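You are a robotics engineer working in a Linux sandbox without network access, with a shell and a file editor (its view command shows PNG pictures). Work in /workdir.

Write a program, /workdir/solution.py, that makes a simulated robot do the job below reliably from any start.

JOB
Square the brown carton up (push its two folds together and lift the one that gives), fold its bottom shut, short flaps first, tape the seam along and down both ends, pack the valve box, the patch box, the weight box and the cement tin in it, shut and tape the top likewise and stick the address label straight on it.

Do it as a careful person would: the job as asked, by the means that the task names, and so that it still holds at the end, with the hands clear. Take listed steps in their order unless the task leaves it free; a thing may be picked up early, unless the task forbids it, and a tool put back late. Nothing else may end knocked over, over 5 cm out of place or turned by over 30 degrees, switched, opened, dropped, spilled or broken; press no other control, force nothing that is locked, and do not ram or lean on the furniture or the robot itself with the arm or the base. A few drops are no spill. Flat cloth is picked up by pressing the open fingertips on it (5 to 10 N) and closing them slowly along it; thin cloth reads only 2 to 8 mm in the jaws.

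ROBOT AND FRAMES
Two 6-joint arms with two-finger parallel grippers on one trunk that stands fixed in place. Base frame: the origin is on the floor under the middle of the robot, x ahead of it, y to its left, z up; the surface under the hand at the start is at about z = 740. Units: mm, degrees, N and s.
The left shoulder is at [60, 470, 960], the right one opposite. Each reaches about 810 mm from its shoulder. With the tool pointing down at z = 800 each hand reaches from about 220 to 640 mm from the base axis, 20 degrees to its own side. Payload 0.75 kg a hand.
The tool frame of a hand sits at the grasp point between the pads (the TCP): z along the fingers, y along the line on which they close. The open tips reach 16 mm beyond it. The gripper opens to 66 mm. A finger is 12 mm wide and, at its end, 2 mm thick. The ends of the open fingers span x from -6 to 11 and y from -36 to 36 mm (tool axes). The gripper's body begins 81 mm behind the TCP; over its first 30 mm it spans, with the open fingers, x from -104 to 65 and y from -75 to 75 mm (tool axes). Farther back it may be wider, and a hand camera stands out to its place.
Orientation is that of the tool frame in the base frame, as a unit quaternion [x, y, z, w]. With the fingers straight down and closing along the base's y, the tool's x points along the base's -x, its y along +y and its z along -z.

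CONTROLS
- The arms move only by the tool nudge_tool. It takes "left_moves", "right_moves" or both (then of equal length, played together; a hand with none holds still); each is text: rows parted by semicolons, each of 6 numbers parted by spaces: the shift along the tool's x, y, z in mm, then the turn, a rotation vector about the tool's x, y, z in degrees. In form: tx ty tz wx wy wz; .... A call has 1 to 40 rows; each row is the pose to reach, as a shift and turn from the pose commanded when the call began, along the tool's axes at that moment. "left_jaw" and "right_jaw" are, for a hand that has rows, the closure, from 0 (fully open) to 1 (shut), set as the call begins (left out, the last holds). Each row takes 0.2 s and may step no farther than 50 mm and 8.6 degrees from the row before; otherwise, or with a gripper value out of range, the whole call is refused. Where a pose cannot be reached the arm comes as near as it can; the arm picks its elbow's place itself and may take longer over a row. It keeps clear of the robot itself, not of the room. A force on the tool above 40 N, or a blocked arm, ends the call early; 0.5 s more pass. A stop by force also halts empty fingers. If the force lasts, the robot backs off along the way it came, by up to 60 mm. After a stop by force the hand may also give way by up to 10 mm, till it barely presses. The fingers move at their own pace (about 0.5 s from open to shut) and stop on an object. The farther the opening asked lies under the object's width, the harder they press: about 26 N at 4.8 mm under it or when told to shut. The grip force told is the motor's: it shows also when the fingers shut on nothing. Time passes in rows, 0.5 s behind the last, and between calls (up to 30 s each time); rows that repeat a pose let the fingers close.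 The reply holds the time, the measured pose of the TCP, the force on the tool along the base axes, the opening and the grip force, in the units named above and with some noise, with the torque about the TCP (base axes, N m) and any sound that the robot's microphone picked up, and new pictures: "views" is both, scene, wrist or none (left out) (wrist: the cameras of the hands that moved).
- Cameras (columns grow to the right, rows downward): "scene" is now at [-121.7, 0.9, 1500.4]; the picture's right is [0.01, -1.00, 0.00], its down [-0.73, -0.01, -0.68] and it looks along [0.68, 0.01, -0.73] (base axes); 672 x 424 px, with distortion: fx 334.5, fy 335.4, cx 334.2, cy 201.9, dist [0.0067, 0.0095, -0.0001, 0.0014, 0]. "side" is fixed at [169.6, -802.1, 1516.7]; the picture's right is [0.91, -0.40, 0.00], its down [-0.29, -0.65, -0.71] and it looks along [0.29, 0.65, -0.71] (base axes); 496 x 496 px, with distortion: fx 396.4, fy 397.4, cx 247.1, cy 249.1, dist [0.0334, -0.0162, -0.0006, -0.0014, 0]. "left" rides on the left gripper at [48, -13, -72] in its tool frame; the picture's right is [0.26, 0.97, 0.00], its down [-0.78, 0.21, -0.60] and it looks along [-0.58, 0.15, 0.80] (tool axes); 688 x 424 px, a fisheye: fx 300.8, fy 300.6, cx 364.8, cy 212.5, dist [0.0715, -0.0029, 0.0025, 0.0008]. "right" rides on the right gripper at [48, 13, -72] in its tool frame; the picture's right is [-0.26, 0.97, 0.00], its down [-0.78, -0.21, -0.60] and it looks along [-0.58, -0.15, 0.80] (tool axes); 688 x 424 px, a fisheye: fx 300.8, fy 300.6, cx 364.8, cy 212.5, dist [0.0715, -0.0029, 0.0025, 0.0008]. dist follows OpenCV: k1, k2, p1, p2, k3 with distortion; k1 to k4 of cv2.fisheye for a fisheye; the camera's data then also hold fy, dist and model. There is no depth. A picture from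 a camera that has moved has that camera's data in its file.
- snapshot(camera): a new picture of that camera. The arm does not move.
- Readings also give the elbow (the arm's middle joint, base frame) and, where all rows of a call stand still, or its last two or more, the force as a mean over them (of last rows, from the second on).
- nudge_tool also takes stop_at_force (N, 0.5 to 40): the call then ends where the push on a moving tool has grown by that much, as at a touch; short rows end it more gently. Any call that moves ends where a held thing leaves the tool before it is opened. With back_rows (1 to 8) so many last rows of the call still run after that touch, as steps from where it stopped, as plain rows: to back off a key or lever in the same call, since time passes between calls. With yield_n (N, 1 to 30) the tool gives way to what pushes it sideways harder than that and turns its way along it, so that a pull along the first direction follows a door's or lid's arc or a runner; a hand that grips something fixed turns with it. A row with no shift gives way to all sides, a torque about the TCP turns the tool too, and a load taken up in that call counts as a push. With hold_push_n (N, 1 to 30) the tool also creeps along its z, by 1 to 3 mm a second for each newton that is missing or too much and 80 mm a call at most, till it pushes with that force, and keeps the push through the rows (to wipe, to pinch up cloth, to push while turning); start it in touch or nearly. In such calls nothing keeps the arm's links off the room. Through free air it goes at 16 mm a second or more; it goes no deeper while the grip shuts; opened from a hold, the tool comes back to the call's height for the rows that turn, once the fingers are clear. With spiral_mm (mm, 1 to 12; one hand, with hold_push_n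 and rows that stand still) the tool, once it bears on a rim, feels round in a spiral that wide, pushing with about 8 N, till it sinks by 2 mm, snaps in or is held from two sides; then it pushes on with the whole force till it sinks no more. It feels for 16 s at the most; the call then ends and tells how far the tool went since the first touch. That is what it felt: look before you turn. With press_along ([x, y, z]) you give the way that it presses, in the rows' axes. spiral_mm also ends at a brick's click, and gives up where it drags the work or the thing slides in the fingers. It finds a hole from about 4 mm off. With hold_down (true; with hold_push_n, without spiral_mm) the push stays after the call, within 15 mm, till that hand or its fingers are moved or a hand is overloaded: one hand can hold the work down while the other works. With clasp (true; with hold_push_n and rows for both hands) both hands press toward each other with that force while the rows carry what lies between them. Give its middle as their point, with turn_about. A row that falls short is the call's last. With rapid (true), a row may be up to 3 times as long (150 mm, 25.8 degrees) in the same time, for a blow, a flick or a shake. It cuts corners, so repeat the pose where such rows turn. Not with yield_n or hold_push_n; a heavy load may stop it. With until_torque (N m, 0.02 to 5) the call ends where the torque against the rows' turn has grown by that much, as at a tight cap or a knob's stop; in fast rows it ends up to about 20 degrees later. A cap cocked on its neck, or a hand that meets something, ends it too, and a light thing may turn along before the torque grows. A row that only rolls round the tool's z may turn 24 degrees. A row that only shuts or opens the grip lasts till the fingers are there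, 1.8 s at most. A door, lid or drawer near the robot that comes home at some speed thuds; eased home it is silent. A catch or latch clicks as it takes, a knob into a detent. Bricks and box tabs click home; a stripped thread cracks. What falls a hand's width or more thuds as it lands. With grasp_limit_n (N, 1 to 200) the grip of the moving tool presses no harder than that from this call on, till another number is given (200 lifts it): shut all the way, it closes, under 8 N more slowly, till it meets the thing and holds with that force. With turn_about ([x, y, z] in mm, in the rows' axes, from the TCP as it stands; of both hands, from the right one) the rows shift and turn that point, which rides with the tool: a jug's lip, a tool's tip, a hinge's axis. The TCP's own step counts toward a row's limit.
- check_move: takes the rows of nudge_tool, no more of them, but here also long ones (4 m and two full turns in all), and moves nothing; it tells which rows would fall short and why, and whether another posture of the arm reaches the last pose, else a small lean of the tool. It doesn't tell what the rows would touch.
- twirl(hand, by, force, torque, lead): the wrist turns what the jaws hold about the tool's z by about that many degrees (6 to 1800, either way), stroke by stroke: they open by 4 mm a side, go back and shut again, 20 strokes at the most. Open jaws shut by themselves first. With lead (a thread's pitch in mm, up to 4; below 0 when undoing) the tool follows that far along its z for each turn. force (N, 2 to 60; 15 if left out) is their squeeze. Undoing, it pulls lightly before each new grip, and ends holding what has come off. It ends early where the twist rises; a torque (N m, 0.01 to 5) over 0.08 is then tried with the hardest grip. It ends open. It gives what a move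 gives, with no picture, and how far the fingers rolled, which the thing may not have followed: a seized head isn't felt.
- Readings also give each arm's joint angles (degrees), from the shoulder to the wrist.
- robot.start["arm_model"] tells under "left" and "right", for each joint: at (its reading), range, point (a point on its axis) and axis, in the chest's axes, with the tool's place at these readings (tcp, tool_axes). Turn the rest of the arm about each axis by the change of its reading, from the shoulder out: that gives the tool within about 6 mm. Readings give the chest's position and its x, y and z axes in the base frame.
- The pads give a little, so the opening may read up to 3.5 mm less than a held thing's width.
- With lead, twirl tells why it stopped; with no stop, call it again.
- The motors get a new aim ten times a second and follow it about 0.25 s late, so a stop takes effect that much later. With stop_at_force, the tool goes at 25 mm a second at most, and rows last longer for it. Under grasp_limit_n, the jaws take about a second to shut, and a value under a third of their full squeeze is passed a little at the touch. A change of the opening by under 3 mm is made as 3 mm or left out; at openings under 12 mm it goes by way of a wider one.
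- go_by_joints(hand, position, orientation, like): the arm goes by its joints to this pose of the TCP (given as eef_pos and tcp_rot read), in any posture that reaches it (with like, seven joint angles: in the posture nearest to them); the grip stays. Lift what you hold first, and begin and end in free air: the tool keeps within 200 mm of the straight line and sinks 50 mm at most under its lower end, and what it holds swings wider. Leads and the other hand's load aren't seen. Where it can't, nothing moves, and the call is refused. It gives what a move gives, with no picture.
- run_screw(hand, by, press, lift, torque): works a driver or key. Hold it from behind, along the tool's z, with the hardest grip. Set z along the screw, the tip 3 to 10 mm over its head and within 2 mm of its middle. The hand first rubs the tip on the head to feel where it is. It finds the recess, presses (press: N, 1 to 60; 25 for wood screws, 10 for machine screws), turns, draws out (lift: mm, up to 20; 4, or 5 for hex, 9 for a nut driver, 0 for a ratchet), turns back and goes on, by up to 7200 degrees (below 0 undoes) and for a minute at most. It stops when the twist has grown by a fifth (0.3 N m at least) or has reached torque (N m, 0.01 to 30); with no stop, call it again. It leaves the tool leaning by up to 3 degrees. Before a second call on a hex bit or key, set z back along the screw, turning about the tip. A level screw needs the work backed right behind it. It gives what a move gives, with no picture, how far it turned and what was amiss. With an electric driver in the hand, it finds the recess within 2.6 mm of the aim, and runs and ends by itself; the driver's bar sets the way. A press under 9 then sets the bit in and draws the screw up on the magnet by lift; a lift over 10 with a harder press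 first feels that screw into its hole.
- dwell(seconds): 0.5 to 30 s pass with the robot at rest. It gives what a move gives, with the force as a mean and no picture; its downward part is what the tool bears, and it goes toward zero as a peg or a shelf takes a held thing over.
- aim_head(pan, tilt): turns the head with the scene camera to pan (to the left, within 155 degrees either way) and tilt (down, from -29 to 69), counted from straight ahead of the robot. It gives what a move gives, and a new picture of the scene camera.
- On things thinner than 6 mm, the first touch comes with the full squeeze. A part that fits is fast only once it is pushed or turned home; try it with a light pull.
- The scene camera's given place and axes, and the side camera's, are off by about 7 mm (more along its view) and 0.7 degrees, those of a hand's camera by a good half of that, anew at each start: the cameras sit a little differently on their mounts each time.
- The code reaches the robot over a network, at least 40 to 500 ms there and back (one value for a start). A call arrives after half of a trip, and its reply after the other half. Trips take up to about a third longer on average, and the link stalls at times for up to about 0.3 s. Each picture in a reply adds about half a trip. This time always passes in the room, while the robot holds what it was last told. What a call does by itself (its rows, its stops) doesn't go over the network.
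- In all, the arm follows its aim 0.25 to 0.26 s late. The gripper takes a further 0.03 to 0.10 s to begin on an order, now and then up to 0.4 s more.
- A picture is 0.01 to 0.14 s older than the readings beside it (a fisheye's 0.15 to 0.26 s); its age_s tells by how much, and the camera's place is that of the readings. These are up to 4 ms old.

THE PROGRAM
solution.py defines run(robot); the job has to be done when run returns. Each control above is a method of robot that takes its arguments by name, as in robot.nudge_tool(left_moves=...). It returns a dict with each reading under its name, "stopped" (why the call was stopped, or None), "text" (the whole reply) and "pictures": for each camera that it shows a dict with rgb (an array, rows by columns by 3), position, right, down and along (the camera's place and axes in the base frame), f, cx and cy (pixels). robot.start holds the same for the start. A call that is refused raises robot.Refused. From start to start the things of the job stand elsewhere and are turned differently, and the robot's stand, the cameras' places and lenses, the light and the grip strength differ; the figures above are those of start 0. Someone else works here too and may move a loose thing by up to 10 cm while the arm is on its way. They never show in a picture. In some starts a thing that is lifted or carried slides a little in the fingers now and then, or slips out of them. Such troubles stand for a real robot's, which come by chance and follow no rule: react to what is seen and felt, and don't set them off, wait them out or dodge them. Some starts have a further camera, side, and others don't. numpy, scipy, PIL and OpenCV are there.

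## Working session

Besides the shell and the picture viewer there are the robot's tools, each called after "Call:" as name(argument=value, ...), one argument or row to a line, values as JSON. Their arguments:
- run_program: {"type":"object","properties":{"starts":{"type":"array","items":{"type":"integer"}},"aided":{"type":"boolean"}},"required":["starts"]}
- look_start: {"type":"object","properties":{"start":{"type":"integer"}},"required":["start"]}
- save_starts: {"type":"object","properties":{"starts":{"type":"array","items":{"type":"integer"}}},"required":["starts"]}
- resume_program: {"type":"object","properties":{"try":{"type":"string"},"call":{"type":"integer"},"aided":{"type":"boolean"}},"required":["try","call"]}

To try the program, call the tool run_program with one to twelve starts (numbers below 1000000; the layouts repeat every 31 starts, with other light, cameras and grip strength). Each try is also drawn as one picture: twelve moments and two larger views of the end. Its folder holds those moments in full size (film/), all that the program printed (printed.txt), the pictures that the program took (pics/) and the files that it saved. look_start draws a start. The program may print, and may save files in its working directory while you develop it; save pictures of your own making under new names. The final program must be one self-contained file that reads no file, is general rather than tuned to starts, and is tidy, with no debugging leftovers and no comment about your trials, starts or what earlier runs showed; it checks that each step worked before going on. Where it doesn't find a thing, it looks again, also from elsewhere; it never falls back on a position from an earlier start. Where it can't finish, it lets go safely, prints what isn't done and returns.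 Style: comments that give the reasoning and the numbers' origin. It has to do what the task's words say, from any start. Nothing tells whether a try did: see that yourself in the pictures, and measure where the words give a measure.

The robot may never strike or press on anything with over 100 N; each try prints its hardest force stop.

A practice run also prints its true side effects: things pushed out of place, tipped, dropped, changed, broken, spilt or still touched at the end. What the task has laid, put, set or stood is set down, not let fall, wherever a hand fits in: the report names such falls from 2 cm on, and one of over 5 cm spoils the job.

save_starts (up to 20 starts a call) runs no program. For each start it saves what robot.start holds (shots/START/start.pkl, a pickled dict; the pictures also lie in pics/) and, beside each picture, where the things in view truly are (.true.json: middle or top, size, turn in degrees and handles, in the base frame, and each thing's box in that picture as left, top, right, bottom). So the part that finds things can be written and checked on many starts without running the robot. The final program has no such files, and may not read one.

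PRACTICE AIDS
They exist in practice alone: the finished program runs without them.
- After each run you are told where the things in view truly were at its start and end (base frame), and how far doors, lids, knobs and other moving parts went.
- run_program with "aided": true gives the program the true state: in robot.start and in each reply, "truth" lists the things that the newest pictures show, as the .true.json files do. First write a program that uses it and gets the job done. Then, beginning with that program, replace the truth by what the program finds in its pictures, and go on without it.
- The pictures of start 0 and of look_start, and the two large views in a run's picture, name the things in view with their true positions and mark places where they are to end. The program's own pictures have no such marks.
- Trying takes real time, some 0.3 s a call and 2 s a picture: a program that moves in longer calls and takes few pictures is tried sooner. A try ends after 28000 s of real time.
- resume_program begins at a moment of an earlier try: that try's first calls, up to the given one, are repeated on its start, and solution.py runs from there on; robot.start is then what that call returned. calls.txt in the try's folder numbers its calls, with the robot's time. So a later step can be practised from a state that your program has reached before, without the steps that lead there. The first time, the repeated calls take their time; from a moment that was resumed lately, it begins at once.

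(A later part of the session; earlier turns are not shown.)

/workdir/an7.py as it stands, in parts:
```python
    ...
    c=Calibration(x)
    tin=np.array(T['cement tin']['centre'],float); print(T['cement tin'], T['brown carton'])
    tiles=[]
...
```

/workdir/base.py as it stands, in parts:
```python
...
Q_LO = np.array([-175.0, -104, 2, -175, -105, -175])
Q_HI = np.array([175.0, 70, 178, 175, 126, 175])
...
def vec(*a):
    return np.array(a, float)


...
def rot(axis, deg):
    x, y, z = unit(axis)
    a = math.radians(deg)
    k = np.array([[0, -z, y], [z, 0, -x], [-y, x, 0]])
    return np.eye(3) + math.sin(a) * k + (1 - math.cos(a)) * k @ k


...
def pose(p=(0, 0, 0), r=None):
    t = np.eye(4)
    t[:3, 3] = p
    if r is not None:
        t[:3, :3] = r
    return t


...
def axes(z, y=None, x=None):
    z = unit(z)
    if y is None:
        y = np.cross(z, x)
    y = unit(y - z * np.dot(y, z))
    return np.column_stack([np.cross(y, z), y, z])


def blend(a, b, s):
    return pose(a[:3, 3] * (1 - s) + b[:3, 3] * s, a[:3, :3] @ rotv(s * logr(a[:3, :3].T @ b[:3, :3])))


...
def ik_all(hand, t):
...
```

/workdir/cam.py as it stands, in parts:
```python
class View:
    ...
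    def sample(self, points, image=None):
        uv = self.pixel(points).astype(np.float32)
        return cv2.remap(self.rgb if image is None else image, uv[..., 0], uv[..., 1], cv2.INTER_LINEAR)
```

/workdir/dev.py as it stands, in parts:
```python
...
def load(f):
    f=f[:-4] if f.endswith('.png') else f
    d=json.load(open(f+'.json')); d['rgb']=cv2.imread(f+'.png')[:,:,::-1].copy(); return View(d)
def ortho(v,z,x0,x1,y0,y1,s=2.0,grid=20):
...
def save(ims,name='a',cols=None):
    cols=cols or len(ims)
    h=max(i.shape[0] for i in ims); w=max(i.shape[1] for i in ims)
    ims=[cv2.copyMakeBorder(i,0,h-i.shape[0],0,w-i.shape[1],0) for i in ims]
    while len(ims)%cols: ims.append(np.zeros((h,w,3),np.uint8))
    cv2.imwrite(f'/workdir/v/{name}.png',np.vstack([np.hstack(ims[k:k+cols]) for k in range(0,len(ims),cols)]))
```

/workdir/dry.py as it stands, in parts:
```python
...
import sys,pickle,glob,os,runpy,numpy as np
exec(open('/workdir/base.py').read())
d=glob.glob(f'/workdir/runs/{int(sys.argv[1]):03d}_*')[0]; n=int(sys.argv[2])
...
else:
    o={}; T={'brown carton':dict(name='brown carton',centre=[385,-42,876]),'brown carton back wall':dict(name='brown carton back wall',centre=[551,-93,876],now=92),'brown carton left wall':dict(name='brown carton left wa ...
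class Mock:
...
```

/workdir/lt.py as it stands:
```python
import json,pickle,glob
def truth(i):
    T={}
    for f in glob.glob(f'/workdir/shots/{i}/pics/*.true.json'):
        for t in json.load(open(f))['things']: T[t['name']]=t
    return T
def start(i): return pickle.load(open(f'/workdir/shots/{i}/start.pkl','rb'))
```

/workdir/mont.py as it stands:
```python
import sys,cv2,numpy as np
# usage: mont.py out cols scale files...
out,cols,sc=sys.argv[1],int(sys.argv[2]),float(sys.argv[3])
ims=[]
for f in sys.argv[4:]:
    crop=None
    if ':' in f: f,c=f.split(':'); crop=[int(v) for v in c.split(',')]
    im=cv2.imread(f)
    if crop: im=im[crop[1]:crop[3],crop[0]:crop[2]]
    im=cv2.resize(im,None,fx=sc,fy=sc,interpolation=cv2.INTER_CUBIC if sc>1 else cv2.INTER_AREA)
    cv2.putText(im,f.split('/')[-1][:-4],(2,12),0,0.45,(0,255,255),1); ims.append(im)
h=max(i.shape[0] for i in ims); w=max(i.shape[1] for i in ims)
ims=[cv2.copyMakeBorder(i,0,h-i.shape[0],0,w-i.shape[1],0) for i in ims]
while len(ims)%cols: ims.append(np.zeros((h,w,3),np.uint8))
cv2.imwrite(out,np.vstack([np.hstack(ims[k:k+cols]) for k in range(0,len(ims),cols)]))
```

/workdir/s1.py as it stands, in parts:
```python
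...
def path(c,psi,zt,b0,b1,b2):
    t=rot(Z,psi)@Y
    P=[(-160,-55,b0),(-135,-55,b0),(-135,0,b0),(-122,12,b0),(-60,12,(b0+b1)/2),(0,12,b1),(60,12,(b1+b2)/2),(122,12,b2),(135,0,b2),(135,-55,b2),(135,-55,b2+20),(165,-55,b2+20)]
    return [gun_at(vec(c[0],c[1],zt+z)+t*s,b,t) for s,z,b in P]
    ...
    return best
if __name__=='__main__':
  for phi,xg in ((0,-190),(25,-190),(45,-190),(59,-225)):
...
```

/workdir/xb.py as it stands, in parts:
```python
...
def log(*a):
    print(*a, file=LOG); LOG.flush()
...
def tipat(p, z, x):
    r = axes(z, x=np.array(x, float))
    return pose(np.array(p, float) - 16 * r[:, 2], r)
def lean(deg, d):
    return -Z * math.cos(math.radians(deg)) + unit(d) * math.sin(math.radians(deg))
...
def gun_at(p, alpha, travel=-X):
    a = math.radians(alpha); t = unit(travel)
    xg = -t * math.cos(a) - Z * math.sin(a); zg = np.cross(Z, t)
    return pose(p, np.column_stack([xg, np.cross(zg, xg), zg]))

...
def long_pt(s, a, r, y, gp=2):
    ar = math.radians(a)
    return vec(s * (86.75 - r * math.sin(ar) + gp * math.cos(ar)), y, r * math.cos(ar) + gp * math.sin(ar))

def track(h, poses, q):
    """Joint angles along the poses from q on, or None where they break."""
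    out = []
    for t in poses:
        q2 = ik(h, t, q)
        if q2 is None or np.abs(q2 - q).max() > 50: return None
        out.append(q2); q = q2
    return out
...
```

View /workdir/v/a.png

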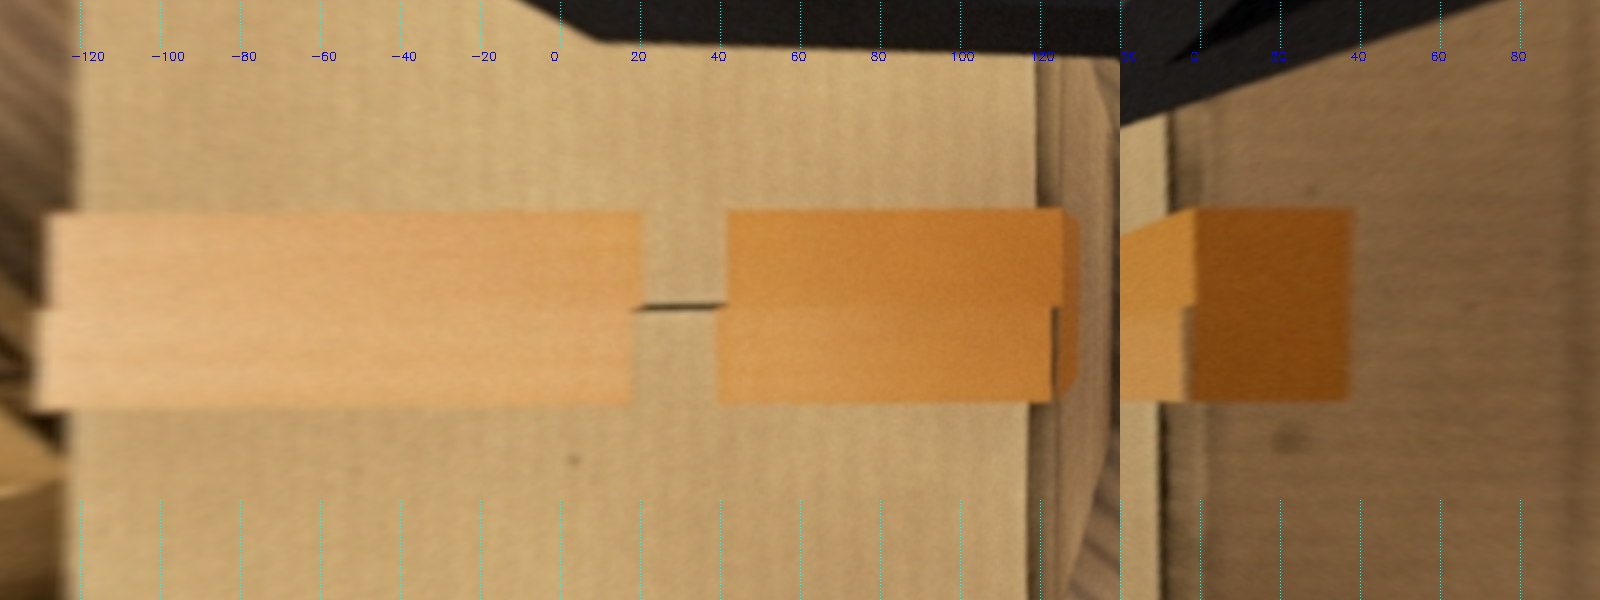

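```bash
cd /workdir
cat > feas.py <<'EOF'
exec(open('/workdir/base.py').read())
src=open('/workdir/xb.py').read(); exec(src[src.index('CAM = {'):])
np.set_printoptions(precision=0,suppress=True,linewidth=200)
def margin(h,poses):
    best=-99
    for q0 in ik_all(h,poses[0]):
        t=track(h,poses,q0)
        if t:
            t=np.array(t); m=np.minimum(t-Q_LO,Q_HI-t); m[:,2]=np.minimum(t[:,2]-22,m[:,2])
            best=max(best,m.min())
    return best
def dense(ps,n=3): return [blend(a,b,k/n) for a,b in zip(ps,ps[1:]) for k in range(n)]+[ps[-1]]
H=pose((-198,30,-14),axes(lean(47,X),-Y))
def stages(W):
    P=lambda s,z,b: W@gun_at((0,s,z),b,Y)@H
    def pinch(s,e,a,depth=22,up=-1):
        ar=math.radians(a); d=vec(-s*math.sin(ar),0,math.cos(ar))
        return W@tipat(long_pt(s,a,66,e*(120-depth),0),-e*Y,up*d)
    S={}
    S['tape']=(R,dense([P(-170,-12,135),P(-105,-12,135),P(-105,20,135),P(-140,38,115),P(-112,-4,85),P(20,-4,68),P(130,-6,40),P(138,15,30),P(132,14,22),P(105,-12,22),P(150,-12,35)]))
    S['hold']=(L,[W@tipat((0,15,z),lean(58,-Y),-Y) for z in (60,-35)])
    S['side']=(L,[W@tipat((66,66,z),lean(60,vec(-1,-1.2,0)),vec(1,1.2,0)) for z in (40,-35)])
    S['wedge']=(R,[W@tipat((5,0,z),lean(10,X),-X) for z in (110,-33)])
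    S['A']=(L,[pinch(1,1,0,-40)]+[pinch(1,1,a) for a in range(0,91,10)])
    S['B']=(R,[pinch(-1,-1,0,-40)]+[pinch(-1,-1,a) for a in range(0,91,10)])
    S['sl']=(L,[W@tipat((0,y,z),lean(45,-Y),-Y) for y,z in ((150,60),(100,50),(60,-10))])
    S['sr']=(R,[W@tipat((0,-y,z),lean(45,Y),Y) for y,z in ((150,60),(100,50),(60,-10))])
    return S
if __name__=='__main__':
  for z in (927,842):
    for psi in (0,10,20,30,40):
        print('z',z,'psi',psi)
        for x in (360,400,440):
            out=[]
            for y in (-40,-80,-120,-160,-200,-240):
                m={k:margin(*v) for k,v in stages(pose((x,y,z),rot(Z,psi))).items()}
                out.append('%d:%-14s'%(y,','.join(k[:2] for k,v in m.items() if v<4) or 'OK%d'%min(m.values())))
            print('  ',x,' '.join(out))
EOF
python3 feas.py
```

```text
z 927 psi 0
   360 -40:ta             -80:ta,si          -120:ta,si          -160:ta,si          -200:ta,si          -240:ta,ho,si      
   400 -40:ta,si,we       -80:ta,si          -120:ta,si          -160:ta,si          -200:ta,si          -240:ta,ho,si,sl   
   440 -40:ta,si,we       -80:ta,si          -120:ta,si          -160:ta,si          -200:ta,ho,si,sl    -240:ta,ho,si,A,sl 
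z 927 psi 10
   360 -40:ta             -80:ta             -120:ta             -160:ta,si          -200:ta,si          -240:ta,si         
   400 -40:ta             -80:ta             -120:ta,si          -160:ta,si          -200:ta,si          -240:ta,ho,si      
   440 -40:ta,si,we       -80:ta,si          -120:ta,si          -160:ta,si          -200:ta,ho,si       -240:ta,ho,si,sl   
z 927 psi 20
   360 -40:ta,ho          -80:ta,ho          -120:ta,ho          -160:ta             -200:ta             -240:ta,ho,si,sl   
   400 -40:ta             -80:ta,ho          -120:ta             -160:ta             -200:ta,si          -240:ta,ho,si      
   440 -40:ta,we          -80:ta             -120:ta             -160:ta,si          -200:ta,si          -240:ta,ho,si,sl   
z 927 psi 30
   360 -40:ta,ho,sl       -80:ta,ho,sl       -120:ta,ho          -160:ta             -200:ta             -240:B             
   400 -40:ta,ho          -80:ta,ho,sl       -120:ta,ho,sl       -160:ta,ho,sl       -200:ta,B,sl        -240:ho,B          
   440 -40:ta,ho,we       -80:ta,ho          -120:ta,sl          -160:ta,ho,sl       -200:ta,ho,B,sl     -240:ho,si,B,sl    
z 927 psi 40
   360 -40:ta,ho          -80:ta,ho          -120:ta             -160:B              -200:B              -240:ho,B          
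   400 -40:ta,ho          -80:ta,ho          -120:ta,B           -160:B              -200:B              -240:ho,B          
   440 -40:ta,ho,we,B,sr  -80:ta,ho,B,sr     -120:ta,B,sr        -160:ta,B,sr        -200:ta,B,sr        -240:ta,ho,B,sl,sr 
z 842 psi 0
   360 -40:ta             -80:ta,si          -120:ta,si          -160:ta,si          -200:ta,si          -240:ta,ho,si      
   400 -40:ta,si          -80:ta,si          -120:ta,si          -160:ta,si          -200:ta,ho,si       -240:ta,ho,si,A,sl 
   440 -40:ta,si          -80:ta,si          -120:ta,si          -160:ta,si          -200:ta,ho,si,A     -240:ta,ho,si,A,sl 
z 842 psi 10
   360 -40:ta             -80:ta             -120:ta             -160:ta,si          -200:ta,si          -240:ta,ho,si      
   400 -40:ta             -80:ta,si          -120:ta,si          -160:ta,si          -200:ta,si          -240:ta,ho,si      
   440 -40:ta,si          -80:ta,si          -120:ta,si          -160:ta,si          -200:ta,ho,si       -240:ta,ho,si,sl   
z 842 psi 20
   360 -40:ta             -80:ta             -120:ta,ho          -160:ta,ho          -200:ta,ho          -240:ta,si,sl      
   400 -40:ta             -80:ta             -120:ta,ho          -160:ta,ho,si       -200:ta,si          -240:ta,ho,si      
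   440 -40:ta             -80:ta             -120:ta,si          -160:ta,si          -200:ta,si          -240:ta,ho,si,sl   
z 842 psi 30
   360 -40:ta,ho,sl       -80:ta,ho          -120:ta,ho          -160:ta,ho          -200:ho             -240:OK5           
   400 -40:ta,sl          -80:ta,ho          -120:ta,ho,sl       -160:ta,ho,sl       -200:OK6            -240:ho,si         
   440 -40:ta,B           -80:ta,ho          -120:ta,ho          -160:ta,ho,sl       -200:ho,si,sl       -240:ho,si,B,sl    
z 842 psi 40
   360 -40:ta             -80:ta             -120:ta             -160:OK6            -200:B              -240:ho,B          
   400 -40:ta,B           -80:ta,B           -120:ta,B           -160:B              -200:B              -240:ho,B          
   440 -40:ta,B,sr        -80:ta,ho,B,sr     -120:ta,ho,B        -160:B              -200:B              -240:ta,ho,si,B,sl 
```

```bash
cd /workdir && cat lay.py | head -50; python3 lay.py; ls -la v/ | tail -8
```

```text
exec(open('dev.py').read())
ims=[]
for n in range(31):
    T={}
    for f in glob.glob(f'shots/{n}/pics/*.true.json'):
        for t in json.load(open(f))['things']: T[t['name']+('2' if t['name']=='spare tape roll' and t['centre'][1]<-100 else '')]=t
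    s=0.2; im=np.full((110,280,3),255,np.uint8)
    px=lambda p:(int((600-p[1])*s),int((750-p[0])*s))
    def box(c,a,b,yaw,col):
        r=rot(Z,yaw); P=[np.array(c)+r@vec(i*a/2,j*b/2,0) for i,j in((1,1),(1,-1),(-1,-1),(-1,1))]
        cv2.polylines(im,[np.array([px(p) for p in P])],True,col,1)
    c=T.get('brown carton')
    if c: r=rot(Z,c['yaw']); box(np.array(c['centre'])+r@vec(85,0,0),410,272,c['yaw'],(0,80,160))
    for k,t in T.items():
        if k.startswith('brown') or 'centre' not in t: continue
        sz=t.get('size',[50,50]); box(t['centre'],sz[0],sz[1],t['yaw'],(0,0,255) if 'gun' in k else (0,160,255) if 'roll' in k else (0,0,0) if 'label' in k else (0,160,0))
    cv2.drawMarker(im,px((400,-150)),(255,0,0),0,8); cv2.putText(im,str(n),(2,12),0,0.4,(0,0,0)); im[0]=0; im[:,0]=0
    ims.append(im)
save(ims,'a',5)
total 464
drwxr-xr-x 2 agent agent   4096 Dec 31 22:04 .
drwxr-xr-x 7 agent agent   4096 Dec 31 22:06 ..
-rw-r--r-- 1 agent agent  60493 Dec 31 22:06 a.png
-rw-r--r-- 1 agent agent 403510 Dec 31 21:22 b.png
```

View /workdir/v/a.png

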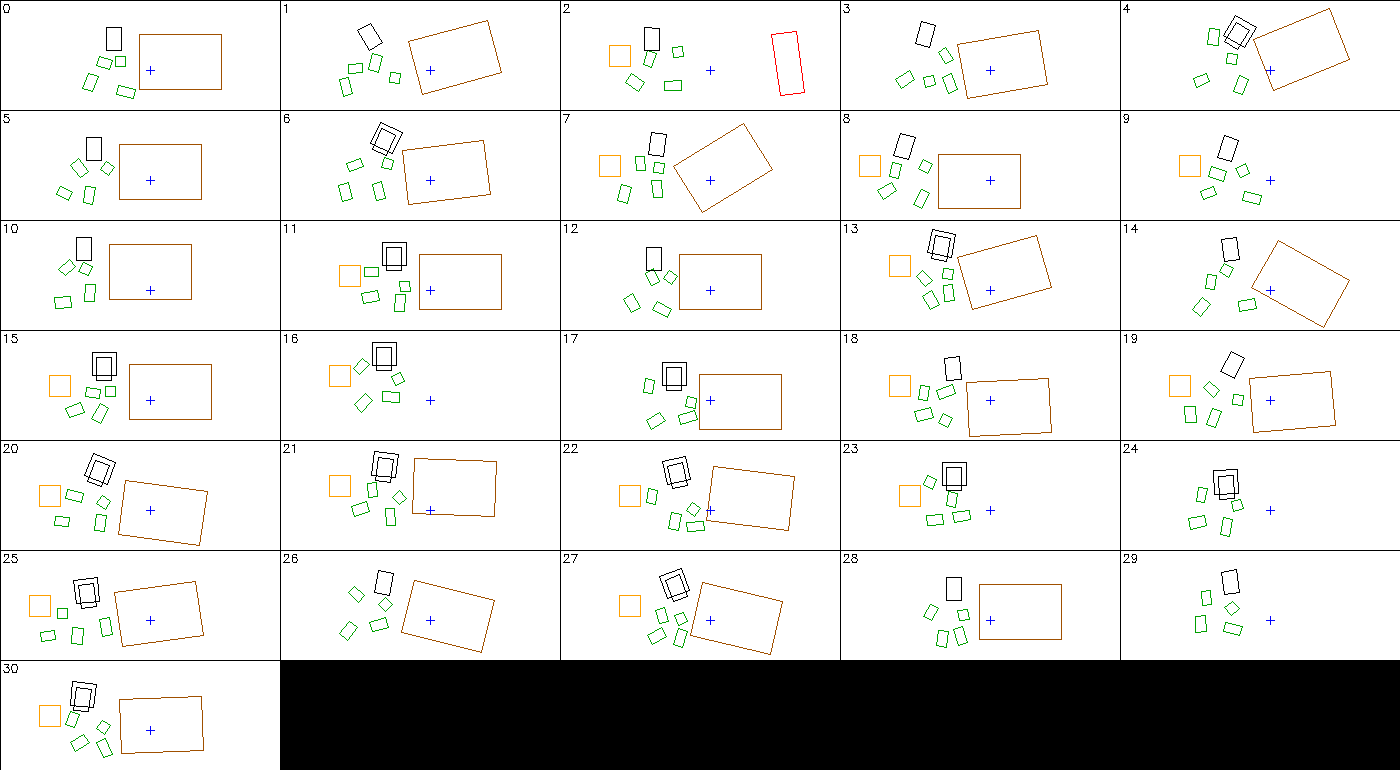

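```bash
cd /workdir && python3 - <<'EOF'
exec(open('dev.py').read())
ims=[]
for n in range(31):
    v=load(f'shots/{n}/pics/000_scene') if os.path.exists(f'shots/{n}/pics/000_scene.png') else load(sorted(glob.glob(f'shots/{n}/pics/*scene.png'))[0])
    im=ortho(v,740,150,800,-900,600,0.21,0)
    for x in (200,300): im[int((800-x)*0.21),::4]=(255,255,0)
    cv2.drawMarker(im,(int((600+190)*0.21),int((800-380)*0.21)),(255,0,0),0,8)
    cv2.putText(im,str(n),(2,12),0,0.45,(0,255,255),1); ims.append(im)
save(ims,'b',5)
EOF
```

```text
(no output)
```

View /workdir/v/b.png

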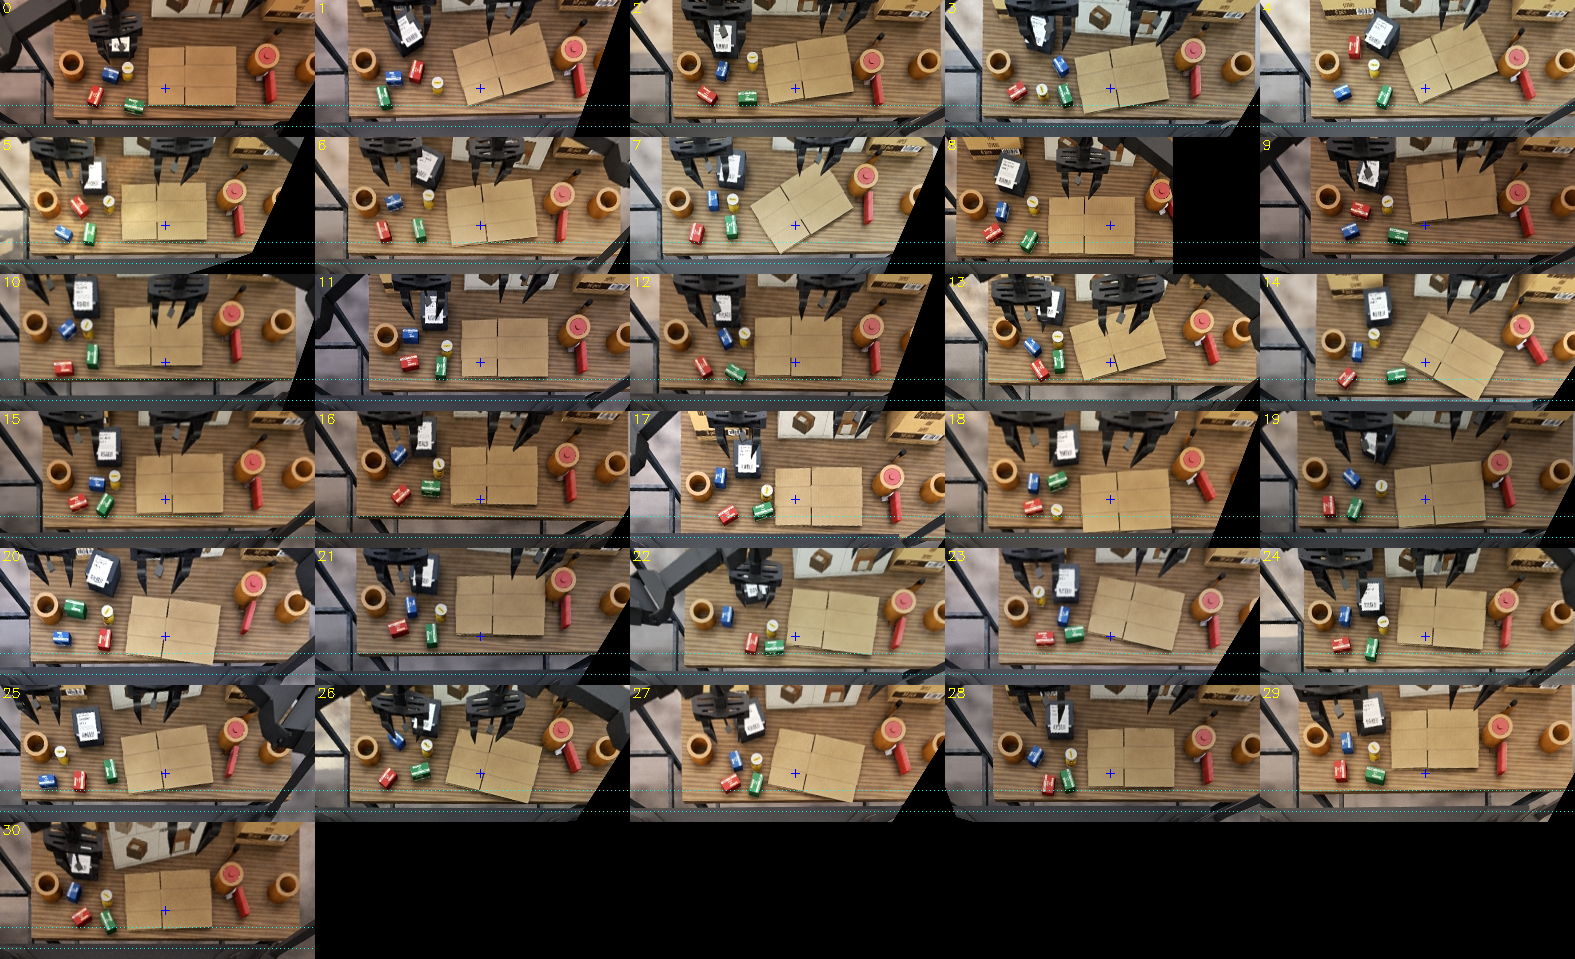

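```bash
cd /workdir && for r in 007 011 019; do echo "#### $r"; d=$(ls -d runs/${r}_*); awk '/^def run/{p=1} p' $d/solution.py; cat $d/log.txt | cut -c1-170 | tail -24; done 2>&1 | cut -c1-200
```

```text
#### 007
def run(robot):
    b = Bot(robot, **RES)
    b.move({R: shifted(b.cmd[R], 15 * Z)}, mm=4, views="scene"); b.rep("lift"); b.carton()
    for k in range(5):
        b.move({R: shifted(b.cmd[R], 4 * Y), L: shifted(b.cmd[L], -2 * Y)}, mm=2, views="scene"); b.rep("push"); b.carton()
        if b.o["stopped"]: break
    b.call("snapshot", camera="side")
#13 lift l at [443.5 -21.7 764. ] err [ 3.2 -0.5 10. ] [-0.2  0.1  1.2] F [-1.3, 3.6, 10.4] w 65.9 0.0
#13 lift r at [ 437.6 -448.4  760.4] err [ -1.8 -11.3 -10.4] [ 0.4  0.9 -2.5] F [10.3, -12.7, -9.2] w 65.9 0.0
    #13 carton C[437, -152, 742] y-90 t0 Ktf=0 Kw=178[437, -322, 753] lbf=0 ltf=0 lw=2[437, -117, 749] rbf=0 rtf=0 rw=2[437, -357, 746]
#14 push l at [445.6 -20.3 763.8] err [5.3 2.9 9.8] [ 0.1 -0.1  1.3] F [-18.2, 26.3, 11.5] w 65.9 0.0
#14 push r at [ 436.5 -446.   760.7] err [ -2.9 -12.9 -10.1] [ 0.4  1.3 -2.9] F [9.3, -15.7, -9.4] w 65.9 0.1
    #14 carton C[438, -150, 742] y-90 t0 Kw=178[437, -320, 753] ftf=0 lbf=0 ltf=0 lw=2[438, -115, 749] rbf=0 rtf=0 rw=2[437, -355, 746]
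#15 push l at [446.9 -19.9 764.1] err [ 6.6  5.3 10.1] [ 0.3 -0.   1.2] F [-21.3, 30.3, 12.8] w 65.9 0.1
#15 push r at [ 436.4 -445.4  761.1] err [ -3.  -16.3  -9.7] [ 0.2  1.3 -3.4] F [2.6, -17.8, -7.9] w 65.9 0.0
    #15 carton C[439, -150, 742] y-91 t0 Kw=178[437, -320, 753] ftf=0 lbf=0 ltf=0 lw=2[439, -115, 749] rbf=0 rtf=0 rw=2[437, -355, 746]
  #16 ['stops so far: 1, the hardest at 40 N', 'stopped in row 2 (left hand): the force on the tool passed its limit at 40 N (the readings are from after the stop); the c
STOP stopped in row 2 (left hand): the force on the tool passed its limit at 40 N (the readings are from after the stop); the commanded pose is now the measured one
#16 push l at [448.  -19.7 763.9] err [0. 0. 0.] [0. 0. 0.] F [13.5, -12.6, 2.5] w 65.8 0.0
#16 push r at [ 436.7 -445.1  761.2] err [0. 0. 0.] [0. 0. 0.] F [-1.5, 0.2, 1.4] w 65.9 0.0
    #16 carton C[440, -150, 742] y-91 t0 Ktf=0 Kw=178[438, -319, 752] lbf=0 ltf=0 lw=2[440, -114, 749] rbf=0 rtf=0 rw=2[438, -355, 745]
  #17 ['taken']
#### 011
def run(robot):
    b = Bot(robot, **RES)
    b.move({L: tipat((395, 131, 750), lean(50, -Y), Y)}, mm=4, deg=2); state(b); b.rep(); b.carton()
    B = vec(405, -110, 743)
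    def C(a, r=170): return B + r * vec(0, -math.cos(math.radians(a)), math.sin(math.radians(a)))
    def tip(a): return shifted(tipat(C(a, max(150, 175 - (a - 35))), lean(min(25 + (a - 35) * 1.0, 70), Y), -Y), 5 * Z)
    a0 = 37
    for a1 in (60, 90, 105, 120):
        b.send({R: [tip(a) for a in range(a0, a1 + 1, 2)]})
        state(b); b.rep("at %d" % a1, [R]); b.carton()
        a0 = a1
        if a1 >= 90:
            b.send({R: [tip(a) for a in range(a1, 58, -3)]}); b.call("dwell", seconds=3); state(b); b.carton(); a0 = 60
    b.call("snapshot", camera="side")
#47  l at [401.9 139.8 769.7] err [ 6.9 -3.5  9.4] [-0.4 -0.7  0.7] F [2.6, -2.9, 9.1] w 66.0 0.0
#47  r at [ 397.1 -253.3  853.3] err [-2.9 -1.6 -7.9] [-0.1  1.3 -0.1] F [1.0, -1.9, -7.0] w 66.0 0.1
    #47 carton C[408, 19, 747] y-91 t3 Kw=148[405, -122, 846] fbf=0 ftf=0 lbf=0 ltf=0 lw=31[409, 70, 793] rbf=0 rtf=0 rw=31[404, -172, 800]
#49 at 60 r at [ 410.2 -204.8  894.2] err [ 5.2 -5.   6.3] [ 0.1 -1.3 -0.2] F [2.7, -6.3, 5.0] w 66.0 0.1
    #49 carton C[415, 19, 746] y-89 t2 Kw=123[417, -70, 894] fbf=0 ftf=0 lbf=0 ltf=0 lw=56[414, 96, 817] rbf=0 rtf=0 rw=56[419, -147, 823]
#51 at 90 r at [ 404.5 -126.5  909.9] err [-0.5 -1.5  6.4] [ 0.9 -0.2  0. ] F [-8.9, -7.8, 3.8] w 66.0 0.1
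    #51 carton C[418, 6, 742] y-88 t0 Kbf=0 Kw=89[418, 8, 915] fbf=0 lbf=0 ltf=0 lw=90[413, 129, 829] rbf=0 rtf=0 rw=90[423, -115, 829]
    #54 carton C[413, 13, 742] y-90 t0 Ktf=0 Kw=116[413, -62, 898] fbf=0 lbf=0 ltf=0 lw=63[414, 97, 821] rbf=0 rtf=0 rw=63[412, -146, 819]
#56 at 105 r at [ 414.2 -103.2  905.4] err [  9.2 -14.5   6.4] [ 0.4 -0.7 -1. ] F [-11.5, -28.4, 8.3] w 66.0 0.0
    #56 carton C[426, 9, 766] y-87 t12 Kw=91[424, 40, 937] fbf=0 ftf=0 lbf=0 ltf=0 lw=88[418, 143, 827] rbf=0 rtf=0 rw=88[432, -95, 876]
    #59 carton C[415, 13, 742] y-92 t0 Ktf=0 Kw=116[412, -64, 897] fbf=0 lbf=0 ltf=0 lw=63[418, 96, 820] rbf=0 rtf=0 rw=63[410, -147, 819]
  #60 ['stops so far: 1, the hardest at 40 N', 'stopped in row 28 (right hand): the force on the tool passed its limit at 40 N (the readings are from after the stop); the
STOP stopped in row 28 (right hand): the force on the tool passed its limit at 40 N (the readings are from after the stop); the commanded pose is now the measured one
#61 at 120 r at [422.9 -95.  897.6] err [0. 0. 0.] [0. 0. 0.] F [4.6, 3.4, -1.8] w 66.0 0.0
    #61 carton C[437, 15, 759] y-87 t8 Kbf=0 Kw=87[435, 49, 929] fbf=0 lbf=0 ltf=0 lw=93[430, 153, 827] rbf=0 rtf=0 rw=93[442, -88, 862]
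#### 019
def run(robot):
    b = Bot(robot, **RES)
    def hands(th, rl=90, rr=155, yl=128):
        s, c = math.sin(math.radians(th)), math.cos(math.radians(th))
        return {L: tipat((412, yl, 742 + rl * s), lean(72, -Y), Y), R: tipat((415, yl - 240 - (rr - rl) * c, 742 + rr * s), lean(65, Y), -Y)}
    t = hands(90)
    b.move({L: shifted(b.cmd[L], 40 * Z)}, mm=10)
    b.move({L: t[L]}, mm=10, deg=3); state(b); b.rep("L up"); b.carton()
    for th in (90, 100, 110, 120, 130):
        b.move(hands(th), mm=5, fix=1); state(b); b.rep("th %d" % th); b.carton()
    b.call("snapshot", camera="side")
    for th in (110, 90):
        b.move(hands(th), mm=5); state(b); b.carton()
    b.move({L: shifted(b.cmd[L], 50 * Y + 20 * Z), R: shifted(b.cmd[R], -50 * Y)}, mm=6); state(b); b.carton()
    b.call("dwell", seconds=10); state(b); b.carton()
#54 L up l at [411.2 145.  836.8] err [-0.8  1.8 -0.1] [ 0.8 -0.3 -0.2] F [-10.4, 5.7, 5.9] w 66.0 0.0
#54 L up r at [ 404.6 -125.5  909.8] err [-0.4 -0.5  6.3] [ 0.9 -0.3  0.2] F [-6.8, -5.4, 3.4] w 66.0 0.0
    #54 carton C[425, -1, 742] y-91 t0 Kbf=0 Ktf=0 Kw=87[425, 7, 915] fbf=0 lbf=0 ltf=0 lw=92[426, 125, 829] rbf=0 rtf=0 rw=92[424, -119, 829]
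#57 th 90 l at [412.5 144.4 835.9] err [ 1.3  3.2 -0.4] [ 0.7 -0.4 -0. ] F [-11.2, 6.0, 6.3] w 66.0 0.0
#57 th 90 r at [ 415.5 -128.5  899.7] err [-1.  -3.2 -5.1] [ 0.4  1.  -0.4] F [-4.2, -6.9, -3.1] w 66.0 0.1
    #57 carton C[430, 0, 742] y-88 t0 Kbf=0 Ktf=0 Kw=87[430, 9, 916] fbf=0 lbf=0 ltf=0 lw=92[427, 126, 828] rbf=0 rtf=0 rw=92[434, -117, 830]
#60 th 100 l at [414.3 144.6 834.8] err [ 3.8  4.1 -2.4] [ 0.7 -0.3 -0.1] F [1.6, 2.5, 0.1] w 66.0 0.0
#60 th 100 r at [ 413.7 -114.6  902.5] err [ 0.  -2.9  5.7] [ 0.9  0.1 -0.1] F [-8.4, -9.1, 5.2] w 66.0 0.1
    #60 carton C[434, -15, 742] y-87 t0 Kbf=0 Ktf=0 Kw=77[432, 22, 911] fbf=0 lbf=0 ltf=0 lw=102[426, 125, 826] rbf=0 rtf=0 rw=102[439, -118, 827]
#63 th 110 l at [412.2 144.9 830.6] err [2.3 3.1 1.2] [ 0.7 -0.8 -0. ] F [-7.7, 5.7, 4.9] w 66.0 0.0
#63 th 110 r at [ 414.9 -104.4  894.9] err [ 0.1 -3.6  7.3] [ 0.9 -0.  -0.1] F [-9.2, -9.7, 5.4] w 66.0 0.1
    #63 carton C[434, -26, 742] y-87 t0 Kbf=0 Ktf=0 Kw=69[430, 34, 905] fbf=0 lbf=0 ltf=0 lw=110[425, 125, 823] rbf=0 rtf=0 rw=110[440, -118, 824]
#66 th 120 l at [413.4 144.8 824.1] err [ 1.4  4.1 -1.1] [ 1.  -0.2 -0.1] F [-10.4, 6.9, 5.8] w 66.0 0.0
#66 th 120 r at [414.3 -92.9 884.5] err [ 0.6 -1.5  6.9] [ 0.9  0.2 -0.5] F [-8.0, -8.5, 5.2] w 66.0 0.0
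    #66 carton C[432, -35, 745] y-85 t1 Kbf=0 Ktf=0 Kw=59[426, 47, 897] fbf=0 lbf=0 ltf=0 lw=120[419, 127, 823] rbf=0 rtf=0 rw=120[439, -115, 819]
#69 th 130 l at [412.4 144.7 815.7] err [ 0.6  3.5 -0.4] [ 0.9 -0.4 -0. ] F [-10.9, 7.0, 5.6] w 66.0 0.1
#69 th 130 r at [415.1 -83.9 868.6] err [ 0.4 -0.2  8.5] [ 1.  -0.  -0.3] F [-9.3, -7.5, 6.2] w 66.0 0.1
    #69 carton C[435, -49, 744] y-84 t1 Kbf=0 Ktf=0 Kw=49[424, 59, 879] lbf=0 ltf=0 lw=130[417, 126, 814] rbf=0 rtf=0 rw=130[442, -115, 810]
    #72 carton C[431, -49, 742] y-85 t0 Kbf=0 Ktf=0 Kw=60[423, 36, 893] lbf=0 ltf=0 lw=120[416, 115, 816] rbf=0 rtf=0 rw=120[438, -127, 818]
    #74 carton C[431, -49, 742] y-85 t0 Kbf=0 Ktf=0 Kw=68[425, 14, 903] lbf=0 ltf=0 lw=111[417, 104, 822] rbf=0 rtf=0 rw=111[439, -138, 823]
    #76 carton C[431, -49, 742] y-85 t0 Kbf=0 Ktf=0 Kw=85[430, -35, 915] lbf=0 ltf=0 lw=94[419, 80, 828] rbf=0 rtf=0 rw=94[442, -163, 829]
    #78 carton C[431, -49, 742] y-85 t0 Kbf=0 Ktf=0 Kw=85[430, -35, 915] lbf=0 ltf=0 lw=94[419, 79, 828] rbf=0 rtf=0 rw=94[442, -163, 829]
```

```bash
cd /workdir && ls runs/038_*/pics | grep png | tr '\n' ' '; d=$(ls -d runs/038_*); python3 mont.py v/a.png 3 0.75 $(ls $d/pics/*_left.png | head -9) $(ls $d/pics/*_right.png | sed -n '2p;3p;7p')
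```

```text
000_left.png 000_right.png 000_scene.png 000_side.png 003_left.png 003_right.png 005_left.png 005_right.png 006_scene.png 008_scene.png 009_left.png 009_right.png 010_left.png 010_right.png 012_left.png 012_right.png 013_left.png 013_right.png 015_left.png 015_right.png 017_left.png 017_right.png 000_left.png 000_right.png 000_scene.png 000_side.png 003_left.png 003_right.png 004_left.png 004_right.png 006_scene.png 008_scene.png 009_left.png 009_right.png 010_left.png 010_right.png 012_left.png 012_right.png 013_left.png 013_right.png 015_left.png 015_right.png 016_left.png 016_right.png 
```

View /workdir/v/a.png

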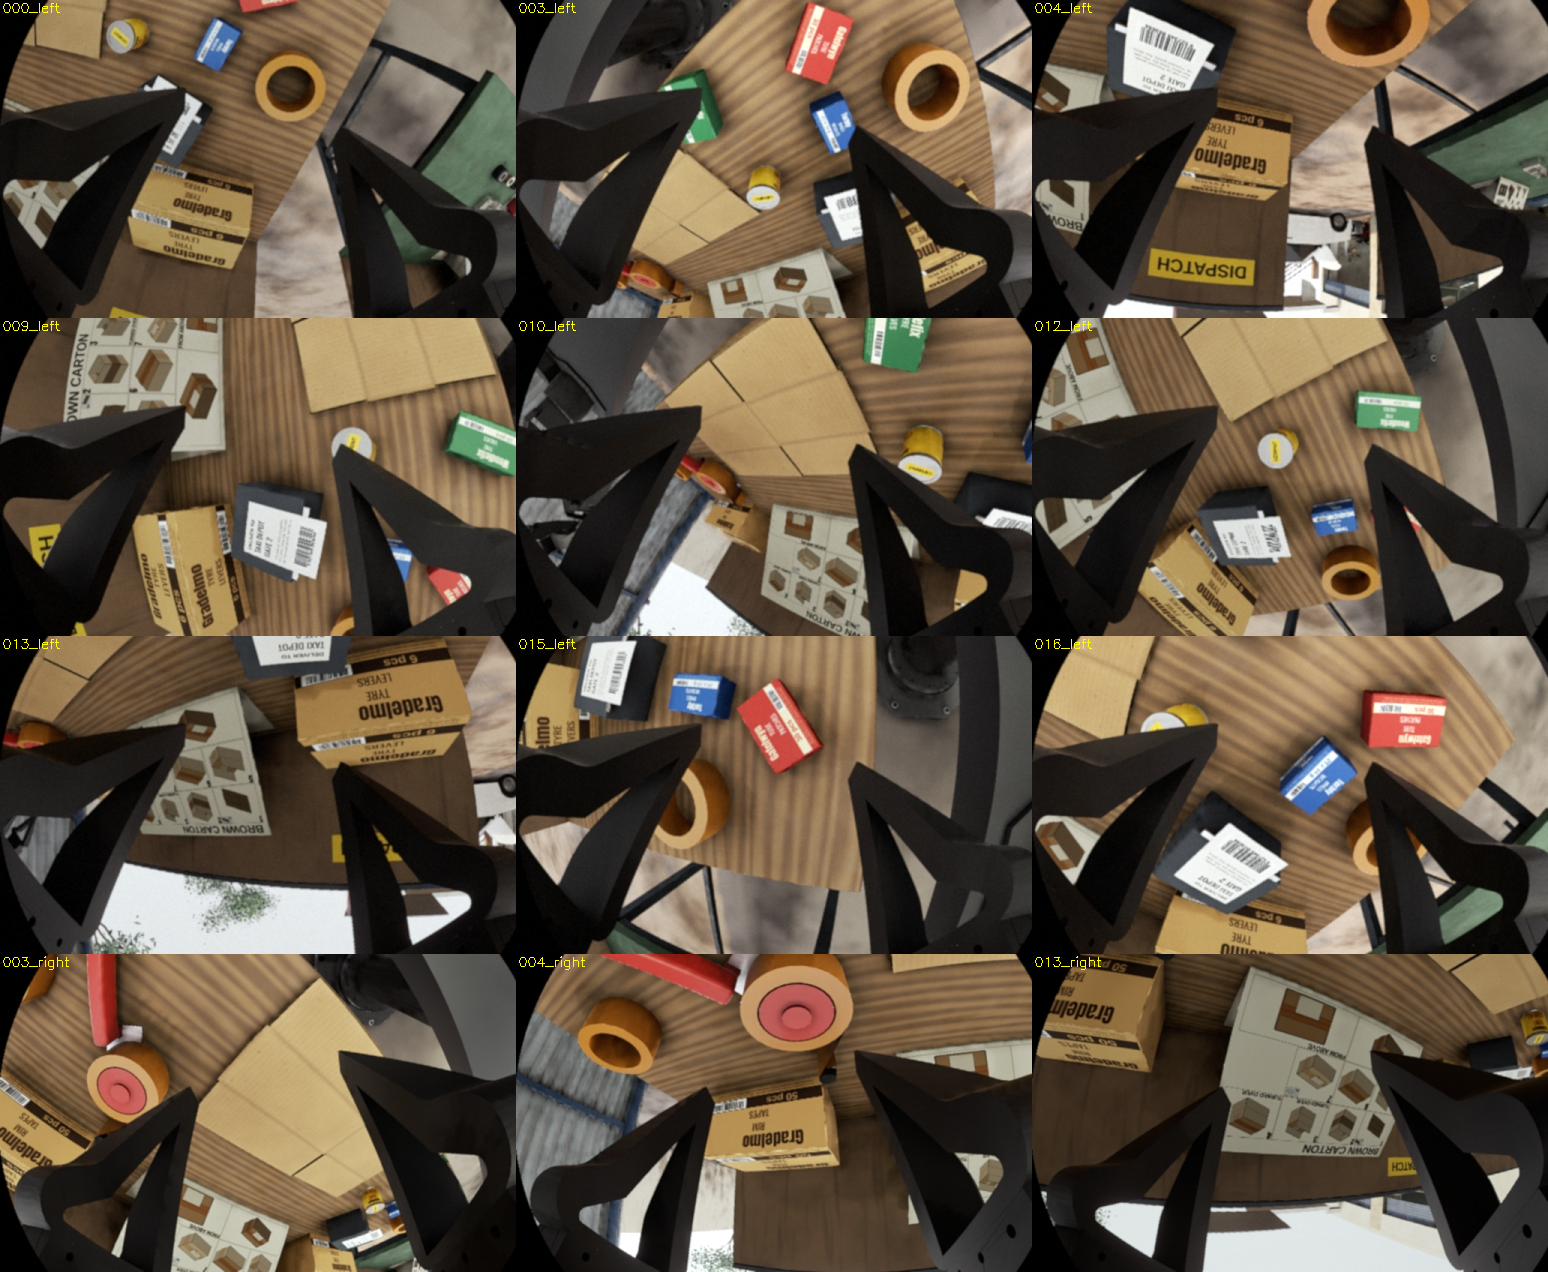

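```bash
cd /workdir && cat > an11.py <<'EOF'
exec(open('dev.py').read())
np.set_printoptions(precision=2,suppress=True,linewidth=200)
def lc(c):
    c=np.log(np.asarray(c,float)+4); return np.stack([c[...,0]-c[...,1],c[...,1]-c[...,2],c.mean(-1)],-1)
def patch(v,c,r,yaw=0):
    g=np.stack(np.meshgrid(np.linspace(-r[0],r[0],15),np.linspace(-r[1],r[1],15),[0.]),-1)[:,:,0]@rot(Z,yaw).T+c
    return np.median(lc(v.sample(g)).reshape(-1,3),0)
rows=[]
for n in range(31):
    v=load(f'shots/{n}/pics/000_scene'); T=truth(n)
    tab=patch(v,vec(450,-150,740),(140,600))
    g=np.stack(np.meshgrid(np.linspace(310,600,60),np.linspace(-750,350,200),[740.]),-1)[:,:,0]
    a=lc(v.sample(g)).reshape(-1,3); a=a[(a[:,0]>0.1)&(a[:,1]>0.1)]
    hh,ex,ey=np.histogram2d(a[:,0],a[:,1],bins=40,range=((0,0.8),(0,0.8))); hh=ndimage.gaussian_filter(hh,1); i,j=np.unravel_index(hh.argmax(),hh.shape)
    r=[tab,patch(v,vec(100,0,833),(40,150))]
    c=T.get('brown carton') or T.get('brown carton back wall')
    r.append(patch(v,vec(*c['centre'][:2],750),(40,40))-tab)
    for k,h in(('valve box',21),('patch box',16),('weight box',17),('cement tin',26),('address label',0)):
        t=T.get(k); r.append(patch(v,np.array(t['centre'])+h*Z,(25,14),t['yaw'])-tab if t else np.full(3,np.nan))
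    rows.append(r)
A=np.array(rows)
for k,nm in enumerate('table platform carton valve patch weight tinlid label'.split()):
    print(nm,'med',np.nanmedian(A[:,k],0),'lo',np.nanpercentile(A[:,k],8,axis=0),'hi',np.nanpercentile(A[:,k],92,axis=0))
print('platform-table',np.percentile(A[:,1]-A[:,0],[5,50,95],axis=0))
EOF
python3 an11.py; python3 mont.py v/a.png 3 2.2 shots/0/pics/000_scene.png:220,130,450,320 shots/9/pics/000_scene.png:150,130,380,320 shots/17/pics/000_scene.png:180,130,410,320 shots/5/pics/000_scene.png:130,130,360,320 shots/7/pics/000_scene.png:380,130,610,320 shots/21/pics/000_scene.png:380,130,610,320
```

```text
table med [0.2  0.31 4.77] lo [0.14 0.23 4.53] hi [0.27 0.37 4.93]
platform med [-0.01 -0.01  4.41] lo [-0.06 -0.1   4.13] hi [0.05 0.05 4.59]
carton med [-0.04  0.02  0.24] lo [-0.05  0.    0.14] hi [-0.01  0.04  0.35]
valve med [-0.56 -0.06  0.16] lo [-0.68 -0.11 -0.  ] hi [-0.43  0.02  0.27]
patch med [ 0.35 -0.2   0.13] lo [ 0.25 -0.23 -0.12] hi [ 0.56 -0.16  0.3 ]
weight med [-0.45 -0.57  0.13] lo [-0.55 -0.71 -0.06] hi [-0.34 -0.47  0.32]
tinlid med [-0.15 -0.14  0.48] lo [-0.19 -0.21  0.14] hi [-0.1  -0.03  0.61]
label med [-0.2  -0.31  0.62] lo [-0.24 -0.35 -0.96] hi [-0.17 -0.24  0.77]
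platform-table [[-0.23 -0.35 -0.52]
 [-0.21 -0.33 -0.4 ]
 [-0.16 -0.29 -0.26]]
```

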